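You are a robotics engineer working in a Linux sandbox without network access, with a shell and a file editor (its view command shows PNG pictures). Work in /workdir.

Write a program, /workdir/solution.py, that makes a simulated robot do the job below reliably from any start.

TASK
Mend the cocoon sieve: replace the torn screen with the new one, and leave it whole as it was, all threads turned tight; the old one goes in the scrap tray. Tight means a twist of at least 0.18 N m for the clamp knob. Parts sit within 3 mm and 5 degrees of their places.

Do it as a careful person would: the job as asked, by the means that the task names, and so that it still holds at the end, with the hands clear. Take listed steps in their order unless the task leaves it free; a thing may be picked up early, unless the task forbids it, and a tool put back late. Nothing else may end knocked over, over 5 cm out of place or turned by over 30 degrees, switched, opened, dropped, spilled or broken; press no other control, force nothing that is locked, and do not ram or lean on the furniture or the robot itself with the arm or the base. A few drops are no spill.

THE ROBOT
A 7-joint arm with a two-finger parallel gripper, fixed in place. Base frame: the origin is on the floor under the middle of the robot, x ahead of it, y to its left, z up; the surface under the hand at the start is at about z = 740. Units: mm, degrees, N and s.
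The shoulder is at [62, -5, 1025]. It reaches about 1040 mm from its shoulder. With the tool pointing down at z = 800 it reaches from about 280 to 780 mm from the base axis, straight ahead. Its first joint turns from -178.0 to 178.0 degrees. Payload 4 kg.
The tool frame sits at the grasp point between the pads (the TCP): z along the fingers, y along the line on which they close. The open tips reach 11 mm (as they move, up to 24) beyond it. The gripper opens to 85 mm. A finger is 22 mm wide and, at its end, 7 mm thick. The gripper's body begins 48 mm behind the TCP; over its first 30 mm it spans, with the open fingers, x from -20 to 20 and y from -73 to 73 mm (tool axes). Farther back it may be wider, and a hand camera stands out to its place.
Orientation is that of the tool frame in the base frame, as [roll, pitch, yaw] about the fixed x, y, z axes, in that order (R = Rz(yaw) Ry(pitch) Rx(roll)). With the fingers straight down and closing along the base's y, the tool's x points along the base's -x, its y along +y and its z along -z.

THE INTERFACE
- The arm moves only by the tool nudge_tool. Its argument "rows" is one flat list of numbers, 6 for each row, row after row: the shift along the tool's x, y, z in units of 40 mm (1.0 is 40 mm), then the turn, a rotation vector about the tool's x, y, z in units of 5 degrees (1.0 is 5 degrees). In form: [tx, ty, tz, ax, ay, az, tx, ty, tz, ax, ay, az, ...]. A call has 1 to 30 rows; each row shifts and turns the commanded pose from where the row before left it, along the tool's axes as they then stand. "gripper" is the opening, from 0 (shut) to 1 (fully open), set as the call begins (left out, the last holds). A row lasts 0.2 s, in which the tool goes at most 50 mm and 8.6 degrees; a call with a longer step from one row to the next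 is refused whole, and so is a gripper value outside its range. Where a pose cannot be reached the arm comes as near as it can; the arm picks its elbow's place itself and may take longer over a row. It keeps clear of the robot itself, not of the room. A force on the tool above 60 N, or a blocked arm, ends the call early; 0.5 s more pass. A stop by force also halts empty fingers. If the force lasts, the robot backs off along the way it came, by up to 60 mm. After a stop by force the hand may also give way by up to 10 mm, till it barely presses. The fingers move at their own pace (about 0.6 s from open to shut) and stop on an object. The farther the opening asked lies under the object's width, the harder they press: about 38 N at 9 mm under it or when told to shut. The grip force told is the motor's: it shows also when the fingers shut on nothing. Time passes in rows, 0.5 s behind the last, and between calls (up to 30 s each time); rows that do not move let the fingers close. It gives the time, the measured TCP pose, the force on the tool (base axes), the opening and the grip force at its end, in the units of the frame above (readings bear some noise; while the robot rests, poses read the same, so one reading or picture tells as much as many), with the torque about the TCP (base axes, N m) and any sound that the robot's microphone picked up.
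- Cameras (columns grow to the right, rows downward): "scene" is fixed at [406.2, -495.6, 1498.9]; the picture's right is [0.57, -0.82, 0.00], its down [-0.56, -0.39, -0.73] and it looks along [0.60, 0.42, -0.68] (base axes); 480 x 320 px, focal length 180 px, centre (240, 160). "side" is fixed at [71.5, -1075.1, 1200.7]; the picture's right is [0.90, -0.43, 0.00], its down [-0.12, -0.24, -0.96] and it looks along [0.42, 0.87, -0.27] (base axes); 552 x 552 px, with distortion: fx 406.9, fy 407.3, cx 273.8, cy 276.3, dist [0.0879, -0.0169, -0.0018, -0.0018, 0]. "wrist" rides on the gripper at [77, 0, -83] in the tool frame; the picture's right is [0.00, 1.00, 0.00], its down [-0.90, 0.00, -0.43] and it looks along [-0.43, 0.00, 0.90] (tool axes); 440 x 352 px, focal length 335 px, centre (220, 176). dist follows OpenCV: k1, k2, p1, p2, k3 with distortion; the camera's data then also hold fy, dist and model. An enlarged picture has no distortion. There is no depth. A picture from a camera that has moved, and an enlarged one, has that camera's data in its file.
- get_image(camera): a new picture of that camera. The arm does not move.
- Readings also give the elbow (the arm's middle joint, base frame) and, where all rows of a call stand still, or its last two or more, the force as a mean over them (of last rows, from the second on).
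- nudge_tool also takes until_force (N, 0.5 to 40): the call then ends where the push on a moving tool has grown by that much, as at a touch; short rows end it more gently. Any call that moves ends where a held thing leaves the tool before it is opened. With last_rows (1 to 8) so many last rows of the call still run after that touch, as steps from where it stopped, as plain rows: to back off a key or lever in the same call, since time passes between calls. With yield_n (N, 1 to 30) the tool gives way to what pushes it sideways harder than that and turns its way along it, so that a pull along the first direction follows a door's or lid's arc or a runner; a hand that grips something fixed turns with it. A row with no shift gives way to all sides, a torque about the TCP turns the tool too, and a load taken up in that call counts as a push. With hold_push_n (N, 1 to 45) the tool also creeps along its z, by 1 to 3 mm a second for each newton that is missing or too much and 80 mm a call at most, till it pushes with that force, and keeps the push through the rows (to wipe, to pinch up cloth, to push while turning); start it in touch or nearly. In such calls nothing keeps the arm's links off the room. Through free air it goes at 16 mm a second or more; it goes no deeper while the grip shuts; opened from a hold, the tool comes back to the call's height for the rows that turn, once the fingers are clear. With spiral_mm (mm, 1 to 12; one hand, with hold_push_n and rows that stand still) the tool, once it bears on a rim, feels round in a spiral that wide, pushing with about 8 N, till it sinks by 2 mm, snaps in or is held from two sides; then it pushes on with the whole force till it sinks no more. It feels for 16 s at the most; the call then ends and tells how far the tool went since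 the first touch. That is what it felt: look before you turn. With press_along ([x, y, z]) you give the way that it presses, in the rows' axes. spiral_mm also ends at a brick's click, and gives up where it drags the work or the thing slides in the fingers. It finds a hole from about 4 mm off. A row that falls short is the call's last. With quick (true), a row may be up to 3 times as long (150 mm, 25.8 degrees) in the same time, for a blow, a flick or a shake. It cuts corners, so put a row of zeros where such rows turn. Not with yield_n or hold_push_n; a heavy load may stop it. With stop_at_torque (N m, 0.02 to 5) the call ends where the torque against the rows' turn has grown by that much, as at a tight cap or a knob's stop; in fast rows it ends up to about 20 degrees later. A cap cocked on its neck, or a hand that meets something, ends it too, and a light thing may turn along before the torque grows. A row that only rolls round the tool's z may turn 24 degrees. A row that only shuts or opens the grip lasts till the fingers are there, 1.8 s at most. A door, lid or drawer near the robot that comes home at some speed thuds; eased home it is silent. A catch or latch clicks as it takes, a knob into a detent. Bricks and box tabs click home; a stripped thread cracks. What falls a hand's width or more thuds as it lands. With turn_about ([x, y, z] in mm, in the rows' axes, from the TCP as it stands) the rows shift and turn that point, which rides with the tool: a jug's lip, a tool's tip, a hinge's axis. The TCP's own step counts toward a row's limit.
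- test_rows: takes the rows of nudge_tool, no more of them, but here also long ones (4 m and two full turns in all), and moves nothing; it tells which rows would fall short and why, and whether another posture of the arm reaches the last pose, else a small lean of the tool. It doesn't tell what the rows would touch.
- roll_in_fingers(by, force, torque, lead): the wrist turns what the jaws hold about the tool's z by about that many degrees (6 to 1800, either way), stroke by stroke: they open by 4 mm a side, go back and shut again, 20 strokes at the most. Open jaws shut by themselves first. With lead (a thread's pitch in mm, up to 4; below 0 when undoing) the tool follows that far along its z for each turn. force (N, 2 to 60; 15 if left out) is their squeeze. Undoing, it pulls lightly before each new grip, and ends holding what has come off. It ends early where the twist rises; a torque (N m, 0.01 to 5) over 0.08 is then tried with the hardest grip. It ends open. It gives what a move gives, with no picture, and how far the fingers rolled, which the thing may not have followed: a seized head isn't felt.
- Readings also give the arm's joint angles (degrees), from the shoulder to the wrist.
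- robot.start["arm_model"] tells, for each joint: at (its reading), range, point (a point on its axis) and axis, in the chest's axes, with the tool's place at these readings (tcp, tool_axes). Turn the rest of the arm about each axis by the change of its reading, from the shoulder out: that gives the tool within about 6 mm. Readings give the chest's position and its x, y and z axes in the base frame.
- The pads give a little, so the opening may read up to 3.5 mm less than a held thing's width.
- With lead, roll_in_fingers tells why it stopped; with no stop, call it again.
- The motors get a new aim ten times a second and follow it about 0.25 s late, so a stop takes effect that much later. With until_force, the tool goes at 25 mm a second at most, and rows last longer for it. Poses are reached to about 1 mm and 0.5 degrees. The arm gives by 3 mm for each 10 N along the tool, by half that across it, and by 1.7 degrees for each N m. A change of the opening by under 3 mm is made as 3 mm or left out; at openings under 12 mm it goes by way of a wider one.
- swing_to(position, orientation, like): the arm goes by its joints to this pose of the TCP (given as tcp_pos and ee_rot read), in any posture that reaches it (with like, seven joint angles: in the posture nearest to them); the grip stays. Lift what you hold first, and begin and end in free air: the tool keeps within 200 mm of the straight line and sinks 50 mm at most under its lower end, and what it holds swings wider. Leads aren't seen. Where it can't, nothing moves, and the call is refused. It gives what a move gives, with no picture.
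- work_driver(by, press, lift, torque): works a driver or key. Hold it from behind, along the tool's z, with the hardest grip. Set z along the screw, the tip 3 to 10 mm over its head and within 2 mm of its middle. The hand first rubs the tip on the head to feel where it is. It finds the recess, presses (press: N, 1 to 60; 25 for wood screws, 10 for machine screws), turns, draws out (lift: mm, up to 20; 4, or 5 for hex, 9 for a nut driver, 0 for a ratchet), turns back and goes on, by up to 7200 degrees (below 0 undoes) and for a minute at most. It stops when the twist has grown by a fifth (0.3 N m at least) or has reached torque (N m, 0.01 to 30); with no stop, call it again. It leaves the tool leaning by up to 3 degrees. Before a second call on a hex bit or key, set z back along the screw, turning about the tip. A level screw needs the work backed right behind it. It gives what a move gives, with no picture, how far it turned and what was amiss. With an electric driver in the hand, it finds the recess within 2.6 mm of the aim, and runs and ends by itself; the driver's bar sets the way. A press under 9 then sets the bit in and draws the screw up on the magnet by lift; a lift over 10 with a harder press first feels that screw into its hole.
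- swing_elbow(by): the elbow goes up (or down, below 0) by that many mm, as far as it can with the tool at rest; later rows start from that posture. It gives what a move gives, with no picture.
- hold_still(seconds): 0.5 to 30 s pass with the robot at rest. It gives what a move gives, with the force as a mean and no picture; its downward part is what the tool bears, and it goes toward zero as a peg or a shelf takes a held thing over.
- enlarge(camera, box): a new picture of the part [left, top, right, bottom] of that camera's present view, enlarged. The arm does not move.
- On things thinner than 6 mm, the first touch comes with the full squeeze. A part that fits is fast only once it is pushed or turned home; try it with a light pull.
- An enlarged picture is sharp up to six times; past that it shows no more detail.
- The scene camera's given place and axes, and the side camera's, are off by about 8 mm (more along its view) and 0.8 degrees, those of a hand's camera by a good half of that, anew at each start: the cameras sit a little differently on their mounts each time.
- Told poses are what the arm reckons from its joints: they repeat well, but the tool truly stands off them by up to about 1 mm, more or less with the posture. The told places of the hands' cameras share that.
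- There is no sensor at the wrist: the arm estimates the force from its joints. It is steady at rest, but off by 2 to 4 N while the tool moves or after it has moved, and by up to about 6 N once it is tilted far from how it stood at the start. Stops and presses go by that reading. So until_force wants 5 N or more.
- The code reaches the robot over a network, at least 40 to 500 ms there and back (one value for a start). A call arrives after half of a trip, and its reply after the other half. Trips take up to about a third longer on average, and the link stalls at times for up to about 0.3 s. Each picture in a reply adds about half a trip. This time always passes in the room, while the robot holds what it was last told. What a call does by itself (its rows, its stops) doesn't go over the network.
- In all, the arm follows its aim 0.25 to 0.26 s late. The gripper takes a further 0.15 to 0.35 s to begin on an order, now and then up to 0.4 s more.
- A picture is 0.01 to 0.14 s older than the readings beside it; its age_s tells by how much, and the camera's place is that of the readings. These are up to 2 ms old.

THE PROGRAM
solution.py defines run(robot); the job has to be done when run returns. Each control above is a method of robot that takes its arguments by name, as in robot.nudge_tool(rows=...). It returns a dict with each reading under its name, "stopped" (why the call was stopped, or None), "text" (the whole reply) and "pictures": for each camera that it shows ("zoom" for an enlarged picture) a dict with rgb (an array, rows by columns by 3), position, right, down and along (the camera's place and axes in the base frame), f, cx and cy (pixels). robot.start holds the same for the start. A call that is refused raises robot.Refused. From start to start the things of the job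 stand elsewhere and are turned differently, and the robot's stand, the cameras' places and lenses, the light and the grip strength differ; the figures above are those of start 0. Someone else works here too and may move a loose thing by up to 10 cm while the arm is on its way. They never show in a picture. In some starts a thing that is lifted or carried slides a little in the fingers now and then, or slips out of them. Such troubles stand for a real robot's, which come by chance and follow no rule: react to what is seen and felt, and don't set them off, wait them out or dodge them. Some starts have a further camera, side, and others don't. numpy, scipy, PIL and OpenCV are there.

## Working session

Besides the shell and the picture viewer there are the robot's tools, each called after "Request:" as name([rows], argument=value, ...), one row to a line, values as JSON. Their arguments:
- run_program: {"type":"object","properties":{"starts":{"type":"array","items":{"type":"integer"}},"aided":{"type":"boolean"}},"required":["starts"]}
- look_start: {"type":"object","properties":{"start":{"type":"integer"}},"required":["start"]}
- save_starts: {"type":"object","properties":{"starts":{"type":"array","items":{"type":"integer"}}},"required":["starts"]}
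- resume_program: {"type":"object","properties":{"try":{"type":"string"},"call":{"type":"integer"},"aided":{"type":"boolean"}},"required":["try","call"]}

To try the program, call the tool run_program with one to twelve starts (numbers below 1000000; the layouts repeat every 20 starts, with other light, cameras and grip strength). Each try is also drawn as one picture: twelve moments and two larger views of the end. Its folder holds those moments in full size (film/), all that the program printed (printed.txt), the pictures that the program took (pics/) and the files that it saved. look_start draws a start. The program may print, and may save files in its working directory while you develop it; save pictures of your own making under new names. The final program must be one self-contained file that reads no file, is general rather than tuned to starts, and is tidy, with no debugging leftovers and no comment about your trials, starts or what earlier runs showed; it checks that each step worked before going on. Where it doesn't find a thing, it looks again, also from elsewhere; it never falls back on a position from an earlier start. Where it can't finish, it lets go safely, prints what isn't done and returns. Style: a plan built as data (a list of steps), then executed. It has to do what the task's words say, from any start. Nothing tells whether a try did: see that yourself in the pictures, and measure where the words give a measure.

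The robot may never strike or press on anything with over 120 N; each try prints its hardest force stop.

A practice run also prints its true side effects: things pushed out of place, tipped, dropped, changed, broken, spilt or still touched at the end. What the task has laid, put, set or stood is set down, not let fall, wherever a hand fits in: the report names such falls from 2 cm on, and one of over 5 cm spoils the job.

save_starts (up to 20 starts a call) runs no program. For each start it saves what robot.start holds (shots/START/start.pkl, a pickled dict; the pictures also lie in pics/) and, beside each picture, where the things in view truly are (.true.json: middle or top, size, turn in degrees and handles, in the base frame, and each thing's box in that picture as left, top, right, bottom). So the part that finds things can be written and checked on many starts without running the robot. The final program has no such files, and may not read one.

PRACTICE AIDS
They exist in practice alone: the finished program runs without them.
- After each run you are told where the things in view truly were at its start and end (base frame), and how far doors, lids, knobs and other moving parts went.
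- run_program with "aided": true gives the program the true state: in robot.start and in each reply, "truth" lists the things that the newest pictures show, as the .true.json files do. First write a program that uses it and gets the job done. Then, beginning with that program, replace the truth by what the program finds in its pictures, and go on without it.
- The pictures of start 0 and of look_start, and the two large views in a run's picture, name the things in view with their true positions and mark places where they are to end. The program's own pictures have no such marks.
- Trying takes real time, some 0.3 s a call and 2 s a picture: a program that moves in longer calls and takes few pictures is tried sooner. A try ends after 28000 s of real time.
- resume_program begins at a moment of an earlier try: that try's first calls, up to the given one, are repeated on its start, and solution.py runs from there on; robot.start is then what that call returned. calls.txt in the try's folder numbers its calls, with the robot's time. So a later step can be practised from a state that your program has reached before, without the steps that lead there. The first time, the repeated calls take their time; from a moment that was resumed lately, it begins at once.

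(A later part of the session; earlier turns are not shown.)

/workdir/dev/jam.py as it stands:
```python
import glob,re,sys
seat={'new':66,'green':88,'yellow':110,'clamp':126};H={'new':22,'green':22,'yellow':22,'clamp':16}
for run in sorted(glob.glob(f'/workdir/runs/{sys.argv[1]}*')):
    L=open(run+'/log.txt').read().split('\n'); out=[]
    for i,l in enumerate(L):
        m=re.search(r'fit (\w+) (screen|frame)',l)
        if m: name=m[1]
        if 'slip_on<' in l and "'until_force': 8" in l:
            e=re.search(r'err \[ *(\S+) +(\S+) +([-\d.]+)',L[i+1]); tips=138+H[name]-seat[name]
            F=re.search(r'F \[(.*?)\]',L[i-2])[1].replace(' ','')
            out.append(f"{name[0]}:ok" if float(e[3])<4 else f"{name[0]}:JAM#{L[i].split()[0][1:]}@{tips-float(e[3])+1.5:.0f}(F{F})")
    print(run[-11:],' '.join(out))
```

```bash
cd /workdir && cat src/g_job.py
```

```text
# ---------------------------------------------------------------- the job

PITCH, THREAD = 1.0, 6.0                    # a knob's pitch, and the length that it runs on its stud
TIGHT = 0.3                                 # N m
UNDO, DO_UP = -60, 60                       # the wrist's roll at which a stroke begins
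UPRIGHT, LEANS = (0,), (0, 20, 40, 55, 65)
TRIES = 4


class Job(Bench):
    """The steps of the repair. Each takes up the work from wherever a mishap left it."""

    # ---- gripping and letting go

    def close_on(self, tool, grasp, part):
        """From above a part, reach down and grip it."""
        self.arm.go(shift(0, 0, 20) @ tool, step=25)
        if self.arm.feel(tool) > 3:
            raise Trouble(f"the fingers met something on the way to the {part.name}")
        if abs(self.arm.grip(0) - grasp.thickness) > 4:
            raise Trouble(f"the fingers missed the {part.name}")

    def look_over(self, part, grasp):
        """Hover over a grasp, far enough back to see a screen's end, and see just where the part is."""
        back = 90 if grasp.thickness == WALL and not grasp.lean else 0
        self.travel(shift(0, 0, 70) @ self.place_of(part) @ grasp.tool @ shift(-back), gripper=grasp.opening / 85)
        return self.locate(part)

    def take(self, part, grasp):
        """Go to a part, see where it is and grip it."""
        if grasp is None:
            raise Trouble(f"the {part.name} is out of reach")
        tool = self.look_over(part, grasp) @ grasp.tool
        self.close_on(tool, grasp, part)
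        self.held, self.grasp = part, grasp
        self.in_hand = shift(*carry(inv(self.arm.pose), tool[:3, 3]) * [1, 0, 1]) @ inv(grasp.tool)

    def lift(self, height):
        part = self.held
        if self.arm.feel(shift(0, 0, height) @ self.arm.pose, step=5, force=8):
            raise Trouble(f"the {part.name} does not lift")
        if part in self.fitted:
            self.fitted.remove(part)
        self.loose.pop(part, None)

    def check_hold(self):
        """See just how the held part sits in the fingers."""
        part, view = self.held, self.look()
        give = np.array([4, 0.3, 0.1, 0, 0, 0] if part in KNOBS else [4, 0.5, 3, 0.02, 0.1, 0.3])
        pose, agreement = self.eye.fit(part, [view], view.tool @ self.in_hand, give, (16, 8, 4, 2, 1.5))
        slide = change_of(inv(view.tool @ self.in_hand) @ pose)
        if agreement < (0.3 if part in KNOBS else 0.55) or norm(slide[:3]) > 2.5:
            raise Trouble(f"the {part.name} has slid in the fingers")
        self.in_hand = inv(view.tool) @ pose

    def let_go(self):
        self.arm.grip(self.grasp.opening)
        self.held = None
        self.arm.go(shift(0, 0, 30) @ self.arm.pose, step=15)

    def set_down(self, pose):
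        """Lower the held part to this pose, till what is under it takes its weight."""
        part, tool = self.held, pose @ inv(self.in_hand)
        self.travel(shift(0, 0, 45) @ tool)
        if self.arm.feel(shift(0, 0, 3) @ tool, step=5) > 18:
            raise Trouble(f"something is in the way of the {part.name}")
        if not self.arm.reading["stopped"]:
            self.arm.feel(shift(0, 0, -1.5) @ tool, step=1, force=5)
        self.loose[part] = pose
        self.let_go()
        self.look_over(part, self.grasp)

    def park(self):
        """Lay the held part on the table. A knob leaves the large places to the screens that come after it."""
        kept = {}
        if self.held in KNOBS and TORN in self.fitted:
            for part in (FRAME, YELLOW, GREEN):
                grasp, _ = self.best_grasp(wall_grasps(), self.seat(part))
                kept[part] = self.find_room(part, grasp, self.seat(part), kept)
        self.set_down(self.find_room(self.held, self.grasp, self.arm.pose @ self.in_hand, kept))

    def pick_up(self, part, leans, *goals):
        """Take a part from the table, in a grasp that will also do at its goal."""
        self.take(part, self.best_grasp(grasps_of(part, leans), self.loose[part], *goals)[0])
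        self.lift(30)

    def fetch(self, part):
        """Move a part to where the upright hand can take it, unless it lies so already."""
        if self.best_grasp(grasps_of(part), self.loose[part], self.seat(part))[0] is None:
            self.pick_up(part, LEANS)
            self.park()

    # ---- the sieve as a whole

    def slide_sieve(self, goal):
        """Slide the closed sieve along the table to this pose."""
        if np.any([footprint(shift(*share * (goal - self.pan)[:3, 3]) @ self.pan, PAN.half, 0) & self.taken(self.loose, 0)
                   for share in np.linspace(0.25, 1, 4)]):
            raise Trouble("something lies in the sieve's way")
        self.take(FRAME, self.best_grasp(wall_grasps(), self.seat(FRAME), goal @ shift(0, 0, seat_height(FRAME)))[0])
        self.held = None
        tool = goal @ inv(self.pan) @ self.arm.pose
        for _ in range(2):      # the second go makes up for what the arm gives under the drag
            blocked = self.arm.try_go(tool, step=5, until_force=25)
            if blocked:
                break
        self.note(FRAME, self.arm.pose @ self.in_hand)
        self.let_go()
        self.look_over(FRAME, self.grasp)
        if blocked:
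            raise Trouble("the sieve does not slide")

    def draw_in(self):
        """Draw the sieve nearer if the hand cannot stand upright over both knobs."""
        inward = self.arm.point(-1, self.arm.polar(self.pan[:3, 3])[1], 0) - self.arm.point(0, 0, 0)
        shifts = [shift(*length * inward) for length in range(0, 500, 5)]
        spare = np.array([min(self.arm.leeway(one @ self.seat(knob) @ knob_grasp(0).tool)[0] for knob in KNOBS)
                          for one in shifts])
        if spare[0] < 28:
            self.slide_sieve(shifts[np.argmax(spare > 40)] @ self.pan)

    def put_back(self):
        """Slide the sieve back to where it stood, if the work has moved it."""
        def astray():
            studs = [[STUD_X, 0, 0], [-STUD_X, 0, 0]]
            return norm(carry(self.pan, studs) - carry(self.home, studs), axis=1).max()

        self.look_over(FRAME, self.best_grasp(wall_grasps(), self.seat(FRAME))[0])
        for _ in range(3):
            if astray() > 2.5:
                self.slide_sieve(self.home)
        if astray() > 20:
            raise Trouble("the sieve is not back in its place")

    # ---- knobs

    def over_knob(self, knob, roll):
        """The tool's pose that grips a knob which is screwed home, with the wrist rolled so far."""
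        seat = self.seat(knob)
        return seat @ knob_grasp(self.arm.polar(seat[:3, 3])[1] + roll - yaw_of(seat)).tool

    def gauge(self, knob, roll):
        """See a knob on its stud from two sides. Returns the tool's pose that grips it, and its height over its seat."""
        views, seat = [], self.seat(knob)
        for one in (roll - 180 * np.sign(roll), roll):
            self.travel(shift(0, 0, 54) @ self.over_knob(knob, one), gripper=(2 * KNOB_R + 16) / 85)
            views.append(self.look())
        first = self.sight(knob, views[-1:], shift(0, 0, THREAD / 2) @ seat, give=LEVEL * [1, 1, 10, 0, 0, 0])
        pose, agreement = self.eye.fit(knob, views, seat if first is None else first, np.array([5, 5, 5, 0, 0, 0]), (14, 7, 3, 1.5))
        if agreement < 0.5:
            raise Trouble(f"the {knob.name} is not where it should be")
        offset = pose[:3, 3] - seat[:3, 3]
        return shift(*offset) @ self.over_knob(knob, roll), offset[2]

    def wind(self, knob, sense, **options):
        """Turn the gripped knob along its thread, stroke by stroke, till it comes off or is tight."""
        turned, lowest = 0.0, self.over_knob(knob, 0)[2, 3] + 2
        while not self.arm.call("roll_in_fingers", by=sense * 720, lead=sense * PITCH, **options):
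            turned += max(abs(self.arm.reading["fingers rolled"]), 180)
            if turned > 360 * (THREAD + 3) / PITCH:
                raise Trouble(f"the {knob.name} does not follow its thread")
            x, y, z = self.arm.pose[:3, 3]      # keep the hand upright and its finger tips off the frame
            self.arm.go(hand([x, y, max(z, lowest)], heading_of(self.arm.pose)))

    def unscrew(self, knob):
        """Undo a knob till it comes off its stud, and lay it on the table."""
        if knob in self.loose:
            return
        self.draw_in()
        self.grasp = knob_grasp(0)
        self.close_on(self.gauge(knob, UNDO)[0], self.grasp, knob)
        self.wind(knob, -1, force=30)
        if abs(self.arm.opening - self.grasp.thickness) > 4:
            raise Trouble(f"the {knob.name} has not come off")
        self.held, self.in_hand = knob, inv(self.grasp.tool)
        self.arm.grip(0)
        self.lift(15)
        self.park()

    def set_on_stud(self, knob):
        """Bring a knob from the table to the start of its thread."""
        self.fetch(knob)
        self.pick_up(knob, UPRIGHT)
        self.travel(hand(self.seat(FRAME)[:3, 3] + [0, 0, 115], heading_of(self.over_knob(knob, DO_UP))) @ shift(-8))
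        self.locate(FRAME)
        self.travel(shift(0, 0, STUD_PIN + 15) @ self.over_knob(knob, DO_UP))
        self.check_hold()
        tool = self.over_knob(knob, DO_UP) @ inv(self.in_hand @ self.grasp.tool)
        self.arm.feel(shift(0, 0, THREAD - 1) @ tool, step=1.5)
        for search in ({}, {"spiral_mm": 3}):
            if self.arm.pose[2, 3] > tool[2, 3] + THREAD + 3:
                self.arm.send(np.zeros((5, 6)), hold_push_n=8, **search)
        if self.arm.pose[2, 3] > tool[2, 3] + THREAD + 3:
            raise Trouble(f"the {knob.name} does not go onto its stud")
        self.fitted.append(knob)
        self.held = None

    def screw_on(self, knob):
        """Run a knob down its stud till it is tight."""
        self.draw_in()
        self.grasp = knob_grasp(0)
        if knob in self.fitted:
            self.close_on(self.gauge(knob, DO_UP)[0], self.grasp, knob)
        else:
            self.set_on_stud(knob)
        self.wind(knob, 1, force=20, torque=TIGHT)
        self.let_go()
        if self.gauge(knob, DO_UP)[1] > 1.5:
            raise Trouble(f"the {knob.name} is not home")

    # ---- screens

    def slip_on(self, part):
        """Lower the held screen onto its seat, with a wiggle where it meets the studs' tips and the feet of their pins."""
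        tips = STUD_TOP + part.height - seat_height(part)
        self.travel(shift(0, 0, tips + 18) @ self.seat(part) @ inv(self.in_hand))
        self.check_hold()
        tool = self.seat(part) @ inv(self.in_hand)
        heights = tips + np.r_[np.arange(1.5, -3, -0.35), np.arange(1.5, -4.5, -0.25) - STUD_PIN]
        wiggle = [shift(*carry(turn("z", 137.5 * index), [1.3, 0, height])) @ tool for index, height in enumerate(heights)]
        self.arm.go(shift(0, 0, tips + 3) @ tool, *wiggle, step=1.6, until_force=15)
        if self.arm.feel(shift(0, 0, -1.5) @ tool, step=4, force=8) > 4:
            raise Trouble(f"the {part.name} sticks on the studs")

    def take_off(self, part):
        self.take(part, self.best_grasp(wall_grasps(), self.seat(part))[0])
        self.lift(STUD_TOP + part.height - seat_height(part) + 8)

    def remove(self, part):
        """Lift the frame or a screen off the studs and lay it on the table."""
        if part in self.fitted:
            self.take_off(part)
            self.park()

    def scrap(self, part):
        """Lay a screen in the scrap tray."""
        def place(end=0):
            return self.loose[TRAY] @ flat(0, 0, TRAY_FLOOR + part.height - TRAY.height, end)

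        def in_tray():
            return part in self.loose and np.all(abs(carry(inv(place()), self.loose[part][:3, 3])[:2]) < 30)

        self.overlook(TRAY)
        if in_tray():
            return
        if part in self.fitted:
            self.take_off(part)
            if min(self.strain(place(end), self.grasp) for end in (0, 180)) == np.inf:
                self.park()
        if not self.held:
            self.pick_up(part, LEANS, same_way(place(), self.loose[part]))
        self.set_down(min(place(0), place(180), key=lambda pose: self.strain(pose, self.grasp)))
        self.overlook(TRAY)
        if not in_tray():
            raise Trouble(f"the {part.name} is not in the tray")

    def put_on(self, part):
        """Lower a screen or the frame over the studs onto the sieve."""
        if part not in self.fitted:
            self.fetch(part)
            self.pick_up(part, UPRIGHT, self.seat(part))
            beside = self.seat(part) @ self.grasp.tool @ shift(5, 125 * np.sign(self.in_hand[1, 3]))
            self.travel(self.arm.raised(beside, self.table + CLEAR))     # where the camera sees the sieve past the screen
            self.check_hold()
            self.locate(self.top)
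            self.slip_on(part)
            self.fitted.append(part)
            self.let_go()
        self.look_over(part, self.grasp)

    # ---- mishaps

    def is_seated(self, part):
        try:
            self.gauge(part, 90) if part in KNOBS else self.look_over(part, self.grasp)
        except Trouble:
            return False
        return True

    def free_hand(self):
        """Lay down what the hand still holds, or find out whether what it lost lies on its seat."""
        part = self.held
        if part is None:
            if self.arm.reading["grasp_force"] > 1:
                self.arm.grip(min(self.arm.opening + 16, 85))
        elif abs(self.arm.grip(0) - self.grasp.thickness) > 4:
            last = self.arm.pose @ self.in_hand
            self.held = None
            self.fitted = [other for other in self.fitted if other is not part]
            self.loose.pop(part, None)
            if norm((last - self.seat(part))[:2, 3]) < 15 and self.is_seated(part):
                self.fitted.append(part)
            else:
                self.loose[part] = last
        elif part in self.fitted or part in self.loose:
            self.arm.feel(shift(0, 0, -1.5) @ self.place_of(part) @ inv(self.in_hand))
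            self.let_go()
        else:
            self.arm.go(self.arm.raised(self.arm.pose, self.table + CLEAR), step=5, until_force=15)
            self.park()

    def attempt(self, step, *parts):
        """Do a step. After a mishap, free the hand, look over the table and go at it again."""
        for count in range(TRIES):
            try:
                if count:
                    self.free_hand()
                    self.survey()
                elif self.arm.twist > 40:
                    self.arm.straighten(self.table + HIGH)
                step(self, *parts)
                return True
            except Trouble as trouble:
                print(f"Trouble: {trouble}.")
        return False

    def stand_clear(self):
        self.arm.go(self.arm.raised(self.arm.pose, self.table + CLEAR + 80))

    def give_up(self):
        """Put down what the hand holds, right under it if there is no better place, and stand clear."""
        with suppress(Trouble):
            self.free_hand()
        with suppress(Trouble):
            if self.held:
                self.arm.feel(shift(0, 0, self.table - self.arm.pose[2, 3]) @ self.arm.pose, step=5)
                self.let_go()
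            self.stand_clear()


PLAN = [
    (Job.survey,), (Job.touch_table,), (Job.calibrate,), (Job.draw_in,), (Job.fetch, NEW),
    (Job.unscrew, KNOBS[0]), (Job.unscrew, KNOBS[1]),
    (Job.remove, FRAME), (Job.remove, YELLOW), (Job.remove, GREEN), (Job.scrap, TORN),
    (Job.put_on, NEW), (Job.put_on, GREEN), (Job.put_on, YELLOW), (Job.put_on, FRAME),
    (Job.screw_on, KNOBS[0]), (Job.screw_on, KNOBS[1]), (Job.put_back,), (Job.stand_clear,),
]


def describe(step, *parts):
    return " ".join([step.__name__.replace("_", " "), *(part.name for part in parts)])


def run(robot):
    job = Job(robot)
    for index, step in enumerate(PLAN):
        if not job.attempt(*step):
            job.give_up()
            print("Not done:", ", ".join(describe(*left) for left in PLAN[index:]))
            return
    print("The sieve is mended.")
```

```bash
cd /workdir && cat src/e_grasp.py src/f_bench.py
```

```text
# ---------------------------------------------------------------- grasps

@dataclass(frozen=True, eq=False)
class Grasp:
    tool: np.ndarray        # the tool's pose in the part's frame
    thickness: float
    lean: float = 0.0

    @property
    def opening(self):
        return self.thickness + 16


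def grasp_at(x, y, depth, heading, thickness, lean):
    """A pinch whose finger tips reach this deep under the top face, at x and y."""
    reach, slant = tip_reach(thickness), np.radians(lean)
    tips = hand([x, y, 11 * np.sin(slant) - depth], heading, lean)
    return Grasp(tips @ shift(0, 0, -reach), thickness, lean)


def wall_grasps(lean=0.0, along=18.0):
    """Pinches of a long wall. The camera then sees the nearer lug."""
    return [grasp_at(end * along, side * (BODY_Y - WALL / 2), 13.0, 90 - 90 * end, WALL, lean)
            for end in (1, -1) for side in (1, -1)]


def lug_grasps(lean):
    """Pinches of a lug and the short wall behind it."""
    thickness = LUG_X - BODY_X + WALL
    return [grasp_at(end * (LUG_X - thickness / 2), side * 8 * np.sin(np.radians(lean)), 13.5, side * 90, thickness, lean)
            for end in (1, -1) for side in (1, -1)]


def knob_grasp(heading, lean=0.0):
    return grasp_at(0, 0, 11.0, heading, 2 * KNOB_R, lean)


def grasps_of(part, leans=(0,)):
    if part in KNOBS:
        return [knob_grasp(heading, lean) for heading in range(0, 360, 30) for lean in leans]
    return [grasp for lean in leans for grasp in wall_grasps(lean) + (lug_grasps(lean) if lean else [])]


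@cache
def hand_points(opening):
    """Points all over the outside of the gripper, its camera and the wrist, in the tool's frame."""
    gap = opening / 2
    boxes = [(-11, 11, gap + 8, 0, 24), (-16, 16, gap + 26, -25, 0), (-20, 20, gap + 34, -60, -25),
             (-46, 46, 46, -190, -65), (-50, 50, 50, -350, -230), (55, 105, 25, -115, -60)]
    return np.vstack([grid(np.linspace(back, front, 3), np.linspace(-side, side, 5), np.linspace(top, end, 4))
                      .reshape(-1, 3) for back, front, side, top, end in boxes])


# ---------------------------------------------------------------- the bench

PLACES = grid(np.arange(150.0, 1150.0, 3.0), np.arange(-900.0, 600.0, 3.0))
ALL_YAWS = np.arange(0.0, 180.0, 3.0)
# distance, bearing, height and lean of the tool for a look over the whole table, and for a second one
SURVEYS = ([(430, bearing, 480, 17) for bearing in (36, 2, -32, -66)]
           + [(560, bearing, 470, 29) for bearing in (-58, -32, -6, 20)],
           [(620, bearing, 430, 36) for bearing in (33, 7, -19, -45)]
           + [(440, bearing, 380, 10) for bearing in (-70, -45, -20, 5, 30)])
# how far a pose may be off, in its six ways
LEVEL = np.array([5, 5, 0.15, 0.02, 0.02, 3])
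UNSURE = np.array([6, 6, 6, 0.5, 0.5, 3])
CLEAR = 205.0           # height over the table at which the hand and its load pass over everything
HIGH = 480.0            # and at which the arm can swing freely


def footprint(pose, half, margin):
    local = carry(inv(pose), np.dstack([PLACES, np.zeros(PLACES.shape[:2])]))
    return (abs(local[..., 0]) < half[0] + margin) & (abs(local[..., 1]) < half[1] + margin)


def distances(places, pose):
    return norm(places - pose[:2, 3], axis=-1)


def same_way(pose, like):
    """The parts look the same end for end: of the two poses, the one that is turned like the other."""
    return pose @ turn("z", 180) if pose[:3, 0] @ like[:3, 0] < 0 else pose


class Bench:
    """What is known of the table and the things on it, and the looks that keep it true."""

    def __init__(self, robot):
        self.robot, self.arm, self.eye = robot, Arm(robot), Eye()
        self.table = TABLE
        self.pan = self.home = None                 # the pan's pose at the height of the table, and where it belongs
        self.fitted = [*SCREENS, *KNOBS]            # what is on the studs
        self.loose = {NEW: None, TRAY: None}        # the poses of everything else
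        self.bare = None                            # where the table showed bare
        self.held = self.grasp = self.in_hand = None

    @property
    def top(self):
        """The uppermost layer of the sieve."""
        return max([PAN, *(part for part in self.fitted if part not in KNOBS)], key=seat_height)

    def seat(self, part):
        """A part's pose in the finished sieve."""
        along = STUD_X * (1 - 2 * KNOBS.index(part)) if part in KNOBS else 0
        return self.pan @ shift(along, 0, seat_height(part))

    def place_of(self, part):
        return self.loose[part] if part in self.loose else self.seat(part)

    def note(self, part, pose):
        if part in self.loose:
            self.loose[part] = flat(*pose[:3, 3], yaw_of(pose))
        else:
            self.pan = same_way(flat(*pose[:2, 3], self.table, yaw_of(pose)), np.eye(4) if self.pan is None else self.pan)

    def travel(self, goal, **options):
        if self.arm.twist > 110:
            self.arm.straighten(self.table + HIGH)
        self.arm.travel(self.arm.raised(goal, 0), self.table + CLEAR, **options)

    def look(self):
        """Take a picture. It tells the tool's pose more finely than the readings do."""
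        view = View(self.eye, self.robot.get_image(camera="wrist")["pictures"]["wrist"], self.arm.opening)
        self.arm.pose = view.tool
        return view

    def sight(self, part, views, guess, radius=20, give=LEVEL):
        """The part's pose if it shows within the radius of the guess, else None."""
        axis = np.arange(-radius - norm(part.half) - 8, radius + norm(part.half) + 8, 2.0)
        places = grid(guess[0, 3] + axis, guess[1, 3] + axis)
        yaws = yaw_of(guess) + (np.zeros(1) if part in KNOBS else np.arange(-12, 13, 3))
        pose, _ = self.eye.spot(part, views, guess[2, 3], places, yaws, 1.0 * (distances(places, guess) > radius))
        pose, agreement = self.eye.fit(part, views, pose, give * [1, 1, 1, 1, 1, part not in KNOBS])
        return pose if agreement > 0.55 else None

    def locate(self, part):
        """See from here just where a part is."""
        view = self.look()
        if self.held:
            view.cover_part(self.held, view.tool @ self.in_hand)
        pose = self.sight(part, [view], self.place_of(part))
        if pose is None:
            raise Trouble(f"the {part.name} is not where it should be")
        self.note(part, pose)
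        return self.place_of(part)

    def overlook(self, part):
        """See from high above just where a large thing is."""
        distance, bearing = self.arm.polar(self.place_of(part)[:3, 3])
        near = np.clip(distance - 35, 380, 620)
        lean = 25.5 + np.degrees(np.arctan2(distance - 35 - near, 400))
        self.travel(hand(self.arm.point(near, bearing, self.table + 320), bearing, lean), gripper=1.0)
        return self.locate(part)

    # ---- the whole table

    def sweep(self, stations):
        views = []
        for distance, bearing, height, lean in stations:
            self.travel(hand(self.arm.point(distance, bearing, self.table + height), bearing, lean), gripper=1.0)
            views.append(self.look())
        return views

    def survey(self):
        """Look over the table and find everything, each thing nearest to where it last was."""
        mark = KNOB_PAIR if set(KNOBS) <= set(self.fitted) else self.top
        self.arm.straighten(self.table + HIGH)
        views = []
        for stations in SURVEYS:
            views += self.sweep(stations)
            if self.bare is None:
                rgb, known = self.eye.plan_view(views, lambda view: view.rgb, PLACES, self.table)
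                middle = distances(PLACES, shift(*self.arm.point(500, -20, 0))) < 280
                self.eye.table_colour = np.median(rgb[known & middle], 0).astype(np.float32)
            found, missing = {}, []
            for part, last in {mark: self.pan, **self.loose}.items():
                penalty = 0.0 if last is None else distances(PLACES, last) / 1000
                for other, pose in found.items():
                    if other.half == part.half or part in KNOBS and other is mark:
                        penalty = penalty + footprint(pose, other.half, 0)
                height = self.table + (seat_height(mark) if part is mark else part.height)
                pose, score = self.eye.spot(part, views, height, PLACES, [0] if part in KNOBS else ALL_YAWS, penalty)
                if score < part.least_score:
                    missing.append(part.name)
                else:
                    found[part] = pose if last is None else same_way(pose, last)
            if not missing:
                break
        before = self.pan
        for part, pose in found.items():
            self.note(part, pose)
        if self.home is not None and norm((self.pan - before)[:2, 3]) > 25:     # someone else has moved the sieve
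            self.home = self.pan @ inv(before) @ self.home
        self.map_table(views)
        if missing:
            raise Trouble("not found: " + ", ".join(missing))

    def map_table(self, views):
        """Mark where the table is bare: even, of its own colour, and all of a piece."""
        colours, known = self.eye.plan_view(views, View.colours, PLACES, self.table)
        colours = cv2.GaussianBlur(colours.astype(np.float32), (0, 0), 1.0)
        light = np.maximum(colours.mean(-1), 0.01)
        even = norm(np.gradient(light), axis=0) < 0.06
        grey = np.ptp(colours, axis=-1) < 0.16 * light
        bare = (known & even & grey & (light > 0.6) & (light < 1.35)).astype(np.uint8)
        _, pieces, sizes, _ = cv2.connectedComponentsWithStats(bare, connectivity=4)
        self.bare = pieces == 1 + np.argmax(sizes[1:, cv2.CC_STAT_AREA])

    def touch_table(self):
        """Feel how high the table is."""
        grasp = knob_grasp(self.arm.polar(self.pan[:3, 3])[1] - yaw_of(self.pan))
        tool = self.find_room(KNOBS[0], grasp, self.pan) @ grasp.tool
        tool[2, 3] = self.table + tip_reach(0)
        self.travel(shift(0, 0, 40) @ tool, gripper=0.0)
        if not self.arm.feel(shift(0, 0, 4) @ tool, step=4) and not self.arm.feel(shift(0, 0, -25) @ tool, step=1):
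            raise Trouble("the table was not felt")
        rise = shift(0, 0, self.arm.pose[2, 3] - tool[2, 3])
        self.table += rise[2, 3]
        self.pan = rise @ self.pan
        self.loose = {part: rise @ pose for part, pose in self.loose.items()}

    def calibrate(self):
        """Look at the sieve from all round to learn how the camera sits on the hand."""
        views, top = [], self.seat(FRAME)
        bearing = self.arm.polar(top[:3, 3])[1]
        for roll, aside, height in ((-135, 50, 155), (-135, -50, 110), (-45, -50, 155), (-45, 50, 110),
                                    (45, 50, 155), (45, -50, 110), (135, -50, 155), (135, 50, 110)):
            self.travel(hand(top[:3, 3] + [0, 0, height], bearing + roll) @ shift(0.4 * height - 55, aside), gripper=1.0)
            views.append(self.look())
        for radius, give, needed in ((30, UNSURE, 4), (6, LEVEL, 6)):
            poses = {view: self.sight(FRAME, [view], top, radius, give) for view in views}
            poses = {view: pose for view, pose in poses.items() if pose is not None}
            if len(poses) < needed:
                raise Trouble("the clamp frame does not show from enough sides")
            top = self.eye.calibrate(list(poses), list(poses.values()), top[2, 3])
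        self.note(FRAME, top)
        self.home = self.pan

    # ---- choosing

    def things(self):
        return {KNOB_PAIR: self.seat(KNOB_PAIR), **self.loose}

    def strain(self, pose, grasp, margin=6):
        """How awkward a grasp is with the part at this pose; infinite if the hand cannot reach it or would hit something."""
        tool = pose @ grasp.tool
        spare, roll = min(np.multiply(self.arm.leeway(tool), (1, 2))), abs(self.arm.wrist_roll(tool))
        if spare < 8 + margin:
            return np.inf
        points = carry(tool, np.vstack([np.zeros(3), hand_points(grasp.opening)]))
        for thing, place in self.things().items():
            local = carry(inv(place), points)
            over = np.all(abs(local[:, :2]) < np.add(thing.half, margin), 1)
            if not over[0] and np.any(over & (local[:, 2] < margin)):
                return np.inf
        return max(0, 90 - spare) + max(0, roll - 80) / 2 + 4 * max(0, roll - 150) + grasp.lean

    def best_grasp(self, grasps, *poses):
        """The grasp that is easiest at all of these poses, or None, and its strain."""
        strains = [sum(self.strain(pose, grasp) for pose in poses) for grasp in grasps]
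        return grasps[np.argmin(strains)] if min(strains) < np.inf else None, min(strains)

    def taken(self, things, margin):
        return np.any([footprint(pose, thing.half, margin) for thing, pose in things.items()], 0)

    def find_room(self, part, grasp, near, kept=()):
        """A bare place close to a pose, where the part can be laid down in this grasp and picked up again."""
        square = np.dstack([grid(*[np.arange(-150.0, 151.0, 3.0)] * 2), np.zeros((101, 101))])
        choices = []
        for margin, extra in ((22, 0), (12, 500)):
            taken = (~self.bare | self.taken(self.things() | dict(kept), 0.7 * margin)).astype(np.float32)
            for swing in np.arange(-180, 180, 15):
                yaw = yaw_of(near) + swing
                shape = np.all(abs(carry(turn("z", -yaw), square))[..., :2] < np.add(part.half, (10, margin)), -1)
                places = PLACES[::4, ::4][cv2.filter2D(taken, -1, shape.astype(np.float32))[::4, ::4] < 0.5]
                choices += [(way + abs(swing) + extra, *place, yaw) for way, place in zip(distances(places, near), places)]
        best = np.inf, None
        for cost, x, y, yaw in sorted(choices):
            if cost > best[0]:
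                break
            pose = flat(x, y, self.table + part.height, yaw)
            cost += 3 * self.strain(pose, grasp, 18)
            if grasp.lean and cost < best[0]:
                cost += 3 * self.best_grasp(grasps_of(part), pose, self.seat(part))[1]
            if cost < best[0]:
                best = cost, pose
        if best[1] is None:
            raise Trouble(f"there is no room for the {part.name}")
        return best[1]
```

```bash
cd /workdir && cat src/c_eye.py; cat dev/tail.py dev/build.py dev/lg.py dev/st.py
```

```text
# ---------------------------------------------------------------- seeing

MOUNT = shift(77.0, 0.0, -82.6) @ turn("y", -25.5) @ turn("z", 90)     # the wrist camera, as told


def tip_reach(opening):
    """How far the finger tips stand beyond the TCP."""
    return np.interp(opening, [0, 25, 45, 65, 85], [24.0, 23.5, 21.5, 17.5, 11.0])


class View:
    """A picture of the wrist camera, with the pose of the tool that it was taken from."""

    def __init__(self, eye, picture, opening):
        self.eye, self.opening = eye, opening
        self.rgb = np.asarray(picture["rgb"], np.float32)
        self.focal, self.centre = picture["f"], np.array([picture["cx"], picture["cy"]]) - 0.5
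        told = shift(*picture["position"])
        told[:3, :3] = Rotation.from_matrix(np.c_[picture["right"], picture["down"], picture["along"]]).as_matrix()
        self.tool = told @ inv(MOUNT)
        self.mask_fingers()

    def mask_fingers(self):
        self.open = np.ones(self.rgb.shape[:2], np.uint8)
        gap, tip = self.opening / 2 - 3, tip_reach(self.opening) + 4
        finger = np.array([(x, y, z) for x in (-15, 15) for y, z in
                           ((gap, tip), (gap + 14, tip), (gap + 28, -12), (gap, -30))])
        knuckle = np.array([(x, y, z) for x in (-20, 20) for y, z in
                            ((gap, -15), (gap + 30, -15), (76, -48), (0, -48))])
        for side in (-1, 1):
            for piece in (finger, knuckle):
                self.cover(carry(self.tool, piece * [1, side, 1]))

    @property
    def camera(self):
        return self.tool @ self.eye.mount

    def project(self, points, camera=None):
        local = carry(inv(self.camera if camera is None else camera), points)
        return self.centre + self.focal * local[..., :2] / np.maximum(local[..., 2:], 5.0)

    def cover(self, corners):
        """Rule out what lies behind a convex body."""
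        hull = cv2.convexHull(np.clip(self.project(corners), -2e4, 2e4).astype(np.int32))
        cv2.fillConvexPoly(self.open, hull, 0)

    def cover_part(self, part, pose):
        for x, y in ((BODY_X, BODY_Y), (LUG_X, LUG_Y)) if part not in KNOBS else (part.half,):
            self.cover(carry(pose, grid([-x - 1, x + 1], [-y - 1, y + 1], [0, -part.height]).reshape(-1, 3)))

    def colours(self):
        return self.rgb / self.eye.table_colour

    def tint(self, part):
        return part.tint(*np.moveaxis(self.colours(), -1, 0)).astype(np.float32)

    def sample(self, image, pixels):
        """The image at these pixels, and which of them can be seen."""
        pixels = np.clip(pixels, -1e4, 1e4).astype(np.float32)
        return (cv2.remap(image, pixels, None, cv2.INTER_LINEAR, borderMode=cv2.BORDER_REPLICATE),
                cv2.remap(self.open, pixels, None, cv2.INTER_NEAREST) > 0)


@dataclass
class Edges:
    """Points of a part's outline, and where a view shows them."""
    view: View
    points: np.ndarray
    pixels: np.ndarray
    normals: np.ndarray
    weights: np.ndarray     # how much each point says about the part's x and y
    sought: np.ndarray      # the same, summed over all points in view

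    def misses(self, pose, camera=None):
        shown = self.view.project(carry(pose, self.points), camera)
        return np.sum((shown - self.pixels) * self.normals, 1)


def trace(view, image, pose, points, outward, span, least):
    """Seek the steepest fall of the image across each point's edge, within span pixels."""
    at = view.project(carry(pose, points))
    tangent = view.project(carry(pose, points + np.cross([0, 0, 1], outward))) - at
    tangent /= norm(tangent, axis=1, keepdims=True) + 1e-9
    normal = tangent[:, ::-1] * [1, -1]
    normal *= np.sign(np.sum(normal * (view.project(carry(pose, points + outward)) - at), 1))[:, None]
    steps = np.arange(-np.ceil(span) - 1.5, np.ceil(span) + 1.6, 0.5)
    profile, seen = 0, True
    for aside in (-1, 0, 1):
        values, shown = view.sample(image, (at + aside * tangent)[:, None] + steps[:, None] * normal[:, None])
        profile, seen = profile + values / 3, seen & shown.all(1)
    fall, steps = profile[:, :-4] - profile[:, 4:], steps[2:-2]
    best = 1 + np.argmax((fall * (1 - 0.4 * (steps / (span + 0.5)) ** 2))[:, 1:-1], 1)
    before, peak, after = (fall[np.arange(len(best)), best + k] for k in (-1, 0, 1))
    offset = steps[best] + 0.25 * np.clip((after - before) / np.maximum(2 * peak - before - after, 1e-6), -1, 1)
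    good = seen & (peak > least)
    weights = outward[:, :2] ** 2
    return Edges(view, points[good], (at + offset[:, None] * normal)[good], normal[good],
                 weights[good], weights[seen].sum(0))


def trace_part(view, part, pose, span):
    """Trace a part's top face, but for edges that a sliver of its side blurs, or else its silhouette."""
    points, outward = (np.pad(half, ((0, 0), (0, 1))) for half in np.hsplit(part.edges, 2))
    ray = carry(inv(pose), view.camera[:3, 3]) - points
    side = np.sum(ray * outward, 1) * part.height * view.focal / np.sum(ray * ray, 1)
    image, clear = view.tint(part), side > min(span, 3) + 1
    if part in KNOBS:
        points[side > 0, 2] = -KNOB_RIM
        image, clear = image / (view.colours()[..., 0] + 0.1), np.isfinite(side)
    elif part is TRAY:
        points[side > 0, 2] = -part.height
        clear = np.isfinite(side)
    elif part is FRAME:         # the white frame does not stand out from the mesh within it
        clear |= (side < 0.5) & (np.sum(points * outward, 1) > 0)
    elif part is not PAN:       # the pan's rim stands out from its shaded walls alone
        clear |= side < 0.5
    return trace(view, image, pose, points[clear], outward[clear], span, 0.25 * part.contrast)


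def softened(misses, scale=0.5):
    """Residuals whose squares sum to a loss that shrugs off outliers."""
    return np.sign(misses) * np.sqrt(np.log1p((misses / scale) ** 2))


class Eye:
    """Finds parts in wrist pictures."""

    def __init__(self):
        self.mount = MOUNT
        self.table_colour = np.full(3, 150, np.float32)

    def plan_view(self, views, image_of, places, height):
        """The pictures laid onto a level plane: the mean image at these places, and where it is known."""
        points = np.dstack([places, np.full(places.shape[:2], height)])
        total, weight = 0, 0
        for view in views:
            values, seen = view.sample(image_of(view), view.project(points))
            share = seen / np.sum((points - view.camera[:3, 3]) ** 2, -1) ** 3 * 1e16
            total, weight = total + np.atleast_3d(values) * share[..., None], weight + share
        return np.squeeze(total / np.maximum(weight, 1e-9)[..., None]), weight > 0

    def spot(self, part, views, height, places, yaws, penalty=0.0):
        """Search these places and yaws. Returns the best pose and the share of its outline that shows."""
        cell = places[1, 0, 0] - places[0, 0, 0]
        image, known = self.plan_view(views, lambda view: view.tint(part), places, height)
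        image = cv2.GaussianBlur(image.astype(np.float32), (0, 0), 1.5 / cell)
        known = cv2.erode(known.astype(np.uint8), np.ones((5, 5), np.uint8))
        slope = [known * 6 / cell * one for one in np.gradient(image)]
        middle = int(norm(part.half) / cell) + 2
        best = -np.inf, None, 0.0
        for yaw in yaws:
            axes = turn("z", yaw)[:2, :2]
            cells = tuple(np.round(part.edges[:, :2] @ axes.T / cell).astype(int).T + middle)
            score = 0
            for axis, normals in zip(axes.T, part.edges[:, 2:].T):
                outline = np.zeros((2 * middle + 1,) * 2, np.float32)
                np.add.at(outline, cells, -normals / abs(part.edges[:, 2:]).sum())
                step = np.clip((axis[0] * slope[0] + axis[1] * slope[1]) / part.contrast, -1, 1)
                score = score + cv2.filter2D(step.astype(np.float32), -1, outline, borderType=cv2.BORDER_CONSTANT)
            score = cv2.GaussianBlur(score, (0, 0), 0.7)
            merit = score - penalty
            if merit.max() > best[0]:
                at = np.unravel_index(merit.argmax(), merit.shape)
                best = merit[at], flat(*places[at], height, yaw), score[at]
        return best[1:]

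    def fit(self, part, views, pose, give, spans=(7, 4, 2, 1.5)):
        """Refine a pose by the edges. give is how far it may be off in each of its six ways.

        Returns the pose and the share of the outline in view that agrees with it,
        lengthwise or across, whichever is less.
        """
        change = np.zeros(6)
        for span in spans:
            found = [trace_part(view, part, pose @ nudged(change * give), span) for view in views]

            def residuals(trial):
                placed = pose @ nudged(trial * give)
                return np.concatenate([softened(edges.misses(placed), span / 3) for edges in found] + [trial])

            change = least_squares(residuals, change, x_scale=1 / np.maximum(give, 0.05), max_nfev=15).x
        pose = pose @ nudged(change * give)
        agreeing = sum(edges.weights[abs(edges.misses(pose)) < 1.0].sum(0) for edges in found)
        return pose, min(agreeing / np.maximum(sum(edges.sought for edges in found), len(part.edges) / 40))

    def calibrate(self, views, poses, height):
        """Work out the camera's true mount from views all round the clamp frame.

        poses holds the frame's pose as each view shows it alone. Returns its true pose.
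        """
        give = np.r_[5, 5, 5, 0.5, 0.5, 0.5, 20, 20, 0.3, 0, 0, 5, np.tile([0.3, 0.3, 0.3, 0.04, 0.04, 0.04], len(views))]
        first = flat(*poses[0][:2, 3], height, yaw_of(poses[0]))
        found = [trace_part(view, FRAME, pose, 1.5) for view, pose in zip(views, poses)]

        def residuals(trial):
            mount, frame, *slack = map(nudged, (trial * give).reshape(-1, 6))
            return np.concatenate([
                softened(edges.misses(first @ frame, edges.view.tool @ play @ MOUNT @ mount), scale) * 0.6
                for edges, play in zip(found, slack)] + [trial])

        change = np.zeros(len(give))
        for scale in (30.0, 3.0, 0.5):
            change = least_squares(residuals, change, max_nfev=25).x
        mount, frame = (change * give).reshape(-1, 6)[:2]
        self.mount = MOUNT @ nudged(mount)
        return first @ nudged(frame)



# ================= development harness
import pickle, time as _time, traceback, base64, zlib, sys as _sys
np.set_printoptions(precision=2, suppress=True, linewidth=250)
PARTS = {p.name: p for p in (FRAME, YELLOW, GREEN, TORN, NEW, TRAY, PAN, KNOB_PAIR, *KNOBS)}
class _P(pickle.Pickler):
    def persistent_id(s, o):
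        return o.name if isinstance(o, Part) else ('G', o.tool.tolist(), float(o.thickness), float(o.lean)) if isinstance(o, Grasp) else None
class _U(pickle.Unpickler):
    def persistent_load(s, n): return PARTS[n] if isinstance(n, str) else Grasp(np.array(n[1]), *n[2:])
def _dump(o):
    import io; f = io.BytesIO(); _P(f).dump(o); return zlib.compress(f.getvalue())
def _load(b):
    import io; return _U(io.BytesIO(zlib.decompress(b))).load()
LOG = []
def log(*a):
    LOG.append(' '.join(str(x) for x in a))
def _callers():
    f = _sys._getframe(2); out = []
    while f:
        if isinstance(f.f_locals.get('self'), Job) and f.f_code.co_name not in ('g', 'attempt'): out.append(f.f_code.co_name)
        f = f.f_back
    return '<'.join(out[:4])
_ti = Exception.__init__
def _tinit(self, *a): _ti(self, *a); log('!!!! TROUBLE', *a)
Trouble.__init__ = _tinit
class Spy:
    def __init__(s, robot):
        s._r = robot; s.start = robot.start; s.Refused = robot.Refused; s.n = 0; s.meta = []; s.truth = {}; s.job = None
    def __getattr__(s, name):
        def call(**kw):
            r = getattr(s._r, name)(**kw); s.n += 1
            k = dict(kw)
            if 'rows' in k:
                rows = np.reshape(k.pop('rows'), (-1, 6)); k['n'] = len(rows); k['sum'] = (rows.sum(0) * [40, 40, 40, 5, 5, 5]).round(1).tolist()
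            if 'gripper' in k: k['gripper'] = round(float(k['gripper']) * 85)
            k = {a: (round(float(b), 2) if isinstance(b, (float, np.floating)) else b) for a, b in k.items()}
            if r.get('pictures'):
                j = s.job
                s.meta.append(dict(n=s.n, tag=_callers(), kw=kw, opening=j.arm.opening, truth=r.get('truth'), held=j.held.name if j.held else None, in_hand=j.in_hand, pan=j.pan, table=j.table, mount=j.eye.mount, colour=j.eye.table_colour, stack=[p.name for p in j.fitted], loose={p.name: v for p, v in j.loose.items()}))
                tr = []
                for t in r.get('truth') or []:
                    if 'centre' in t and any(w in t['name'] for w in ('screen', 'clamp', 'pan', 'tray')):
                        v = (t['name'], *t['centre'], t['yaw'], t.get('tilt'))
                        if v not in s.truth: s.truth[v] = 1; tr.append(' '.join(str(x) for x in v))
                log(f'#{s.n} pic{len(s.meta) - 1}', _callers(), k if name != 'get_image' else '', ('TRUTH ' + '; '.join(tr)) if tr else '')
            elif 'tcp_pos' in r:
                extra = [x[:160] for x in r['text'].split('\n') if not x.startswith(('time', 'tcp_pos', 'ee_rot', 'force:', 'moment', 'width', 'grasp_f', 'joint', 'elbow', 'chest', 'mean force', 'stopped in row'))]
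                log(f'#{s.n} t{r["time"]}', _callers(), name if name != 'nudge_tool' else '', k, r['tcp_pos'], r['ee_rot'], 'F', r['force'], 'M', r['moment'], 'w', r['width'], 'J', [round(x) for x in r['joint angles']], ('STOP ' + r['stopped'][:90]) if r['stopped'] else '', extra or '')
            else: log(f'#{s.n}', name, k, r['text'][:300])
            return r
        return call
def _wrap(cls, name, fmt):
    f = getattr(cls, name)
    def g(self, *a, **k):
        r = f(self, *a, **k); log('     ', name, fmt(self, a, r)); return r
    g.__name__ = name
    setattr(cls, name, g)
def _pp(p): return 'None' if p is None else f'{p[:3, 3]} yaw {yaw_of(p):.2f} tilt {change_of(inv(flat(0, 0, 0, yaw_of(p))) @ p)[3:5]}'
_wrap(Eye, 'fit', lambda s, a, r: f'{a[0].name} {_pp(r[0])} q {r[1]:.2f}')
_wrap(Eye, 'spot', lambda s, a, r: f'{a[0].name} {_pp(r[0])} s {r[1]:.2f}')
_wrap(Eye, 'calibrate', lambda s, a, r: f'{_pp(r)} mount {change_of(inv(MOUNT) @ s.mount)}')
_wrap(Job, 'check_hold', lambda s, a, r: f'slid {change_of(s.grasp.tool @ s.in_hand)}' if s.held else '')
_wrap(Job, 'gauge', lambda s, a, r: f'rise {r[1]:.2f}')
_go = Arm.try_go
def _tg(self, *goals, **k):
    r = _go(self, *goals, **k); e = self.pose[:3, 3] - goals[-1][:3, 3]
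    if 'slip_on' in _callers2(): log('      err', e, change_of(self.pose @ inv(goals[-1]))[3:])
    return r
def _callers2():
    f = _sys._getframe(1); out = []
    while f: out.append(f.f_code.co_name); f = f.f_back
    return out
Arm.try_go = _tg
SKIP = ('robot', 'arm', 'eye', 'survey_views')
def _state(job): return _dump(({k: v for k, v in vars(job).items() if k not in SKIP}, vars(job.eye)))
def _finish(spy, states):
    open('log.txt', 'w').write('\n'.join(LOG) + '\n')
    pickle.dump(dict(meta=spy.meta, states=states), open('meta.pkl', 'wb'))
def run(robot):
    if 'arm_model' not in robot.start: robot.start['arm_model'] = ARM_MODEL
    spy = Spy(robot); job = spy.job = Job(spy); states = {}; first = 0
    if RESUME:
        first, blob = RESUME; a, b = _load(base64.b64decode(blob)); vars(job).update(a); vars(job.eye).update(b)
    try:
        if 'experiment' in globals(): return experiment(job, first)
        for i, (step, *args) in enumerate(PLAN):
            if i < first: continue
            if i >= LAST: break
            states[i] = (spy.n, _state(job)); log(f'==== step {i} after call {spy.n}', step.__name__, [getattr(a, 'name', a) for a in args])
            if not job.attempt(step, *args): job.give_up(); raise Trouble('gave up at step %d' % i)
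            states[i + 1] = (spy.n, _state(job))
            if 'after' in globals(): after(job, i)
        print('DONE')
    except Exception as e:
        log(traceback.format_exc()); print('FAILED', repr(e)[:200])
    finally:
        _finish(spy, states)
import sys,glob,pickle,base64,argparse
ap=argparse.ArgumentParser();ap.add_argument('--resume');ap.add_argument('--step',type=int);ap.add_argument('--last',type=int,default=999);ap.add_argument('--extra');ap.add_argument('--final',action='store_true')
a=ap.parse_args()
src=''.join(open(f).read() for f in sorted(glob.glob('/workdir/src/*.py')))
if not a.final:
    res=None
    if a.resume:
        n,blob=pickle.load(open(f'/workdir/runs/{a.resume}/meta.pkl','rb'))['states'][a.step]
        res=(a.step,base64.b64encode(blob).decode());print('resume at call (within that try)',n)
    am=pickle.load(open('/workdir/shots/0/start.pkl','rb'))['arm_model']
    import numpy as np; src+='\nARM_MODEL='+repr({k:np.asarray(v).tolist() for k,v in am.items()})
    src+=f'\nRESUME={res!r}\nLAST={a.last}\n'+open('/workdir/dev/tail.py').read()
    if a.extra: src+=open(a.extra).read()
open('/workdir/solution.py','w').write(src);compile(src,'solution.py','exec')
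import sys,re
# compact log: run, regex for lines, optional step range
def short(l):
    l=re.sub(r"\{|\}|'|\[|\]|,",'',l); l=re.sub(r' J (-?\d+ ){6}-?\d+',lambda m:m[0] if 'J' in sys.argv[4:] else '',l); l=re.sub(r'(\w+)<\S+',r'\1',l); l=re.sub(r'TRUTH.*',lambda m:m[0] if 'T' in sys.argv[4:] else '',l)
    l=re.sub(r' t\d+\.\d+',lambda m:m[0] if 't' in sys.argv[4:] else '',l); l=re.sub(r'tilt \S+ +\S+ ','',l) if 'tilt' not in sys.argv[4:] else l
    l=l.replace('until_force:','uf').replace('gripper:','g').replace('sum:','').replace('n: ','n').replace('0.0 ','0 ').replace('-0 ','0 ')
    return re.sub(r' +',' ',l).strip()[:260]
a,b=(int(x) for x in sys.argv[3].split('-'))
n=0
for l in open(f'/workdir/runs/{sys.argv[1]}/log.txt'):
    m=re.match(r'#(\d+)',l)
    if m: n=int(m[1])
    if a<=n<=b and re.search(sys.argv[2],l): print(short(l))
import sys,glob,pickle
exec(''.join(open(f).read() for f in sorted(glob.glob('/workdir/src/*.py'))))
_t=open('/workdir/dev/tail.py').read(); exec(_t[:_t.index('LOG = []')])
def job_at(run,step):
    class R: start=pickle.load(open('/workdir/shots/0/start.pkl','rb')); Refused=KeyError
    j=Job(R); a,b=_load(pickle.load(open(f'/workdir/runs/{run}/meta.pkl','rb'))['states'][step][1]); vars(j).update(a); vars(j.eye).update(b); return j
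```

```bash
cd /workdir && python3 dev/jam.py 019 | tail -45; for s in 71 76 79 64; do echo == $s; grep -n -E "TROUBLE|==== step" runs/019_start$s/log.txt | cut -c1-120 | grep -B1 TROUBLE; done
```

```text
019_start62 n:ok g:ok y:JAM#208@17(F-0.6,3.2,5.3) y:JAM#250@14(F-2.0,3.5,4.7) y:JAM#292@12(F-1.5,4.3,9.7) y:JAM#334@25(F-0.2,3.3,3.4)
019_start64 n:ok g:ok y:ok c:JAM#216@17(F-3.9,2.7,2.6) c:ok
019_start68 n:ok g:ok y:JAM#212@25(F0.6,3.3,4.6) y:JAM#253@24(F2.1,2.4,2.3) y:JAM#295@22(F0.9,4.8,3.0) y:ok c:ok
019_start71 
019_start73 n:ok g:ok y:JAM#199@21(F-2.1,4.7,5.6) y:ok c:ok
019_start75 n:ok g:ok y:ok c:ok
019_start76 n:ok g:JAM#222@17(F-2.2,3.3,6.1) g:JAM#306@18(F0.1,4.2,0.0)
019_start79 n:ok g:ok y:JAM#207@16(F-0.7,3.7,4.8) y:JAM#249@16(F-0.7,5.5,3.9) y:ok c:ok
== 71
101:==== step 3 after call 57 draw_in []
102:!!!! TROUBLE the clamp frame is out of reach
145:!!!! TROUBLE the clamp frame is out of reach
188:!!!! TROUBLE the clamp frame is out of reach
231:!!!! TROUBLE the clamp frame is out of reach
233:!!!! TROUBLE gave up at step 3
== 76
94:==== step 4 after call 48 fetch ['new screen']
102:!!!! TROUBLE the fingers missed the new screen
--
316:==== step 12 after call 207 put_on ['green screen']
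343:!!!! TROUBLE the green screen sticks on the studs
405:!!!! TROUBLE the arm fell short of its goal
408:!!!! TROUBLE the arm fell short of its goal
471:!!!! TROUBLE the green screen sticks on the studs
484:!!!! TROUBLE gave up at step 12
== 79
305:==== step 13 after call 192 put_on ['yellow screen']
332:!!!! TROUBLE the yellow screen sticks on the studs
395:!!!! TROUBLE the yellow screen sticks on the studs
464:==== step 14 after call 295 put_on ['clamp frame']
484:!!!! TROUBLE the clamp frame has slid in the fingers
--
588:==== step 16 after call 377 screw_on ['second clamp knob']
616:!!!! TROUBLE the second clamp knob is not where it should be
659:!!!! TROUBLE not found: sieve
702:!!!! TROUBLE not found: sieve
745:!!!! TROUBLE not found: sieve
747:!!!! TROUBLE gave up at step 16
== 64
324:==== step 14 after call 201 put_on ['clamp frame']
351:!!!! TROUBLE the clamp frame sticks on the studs
419:==== step 15 after call 262 screw_on ['first clamp knob']
435:!!!! TROUBLE the first clamp knob has slid in the fingers
```

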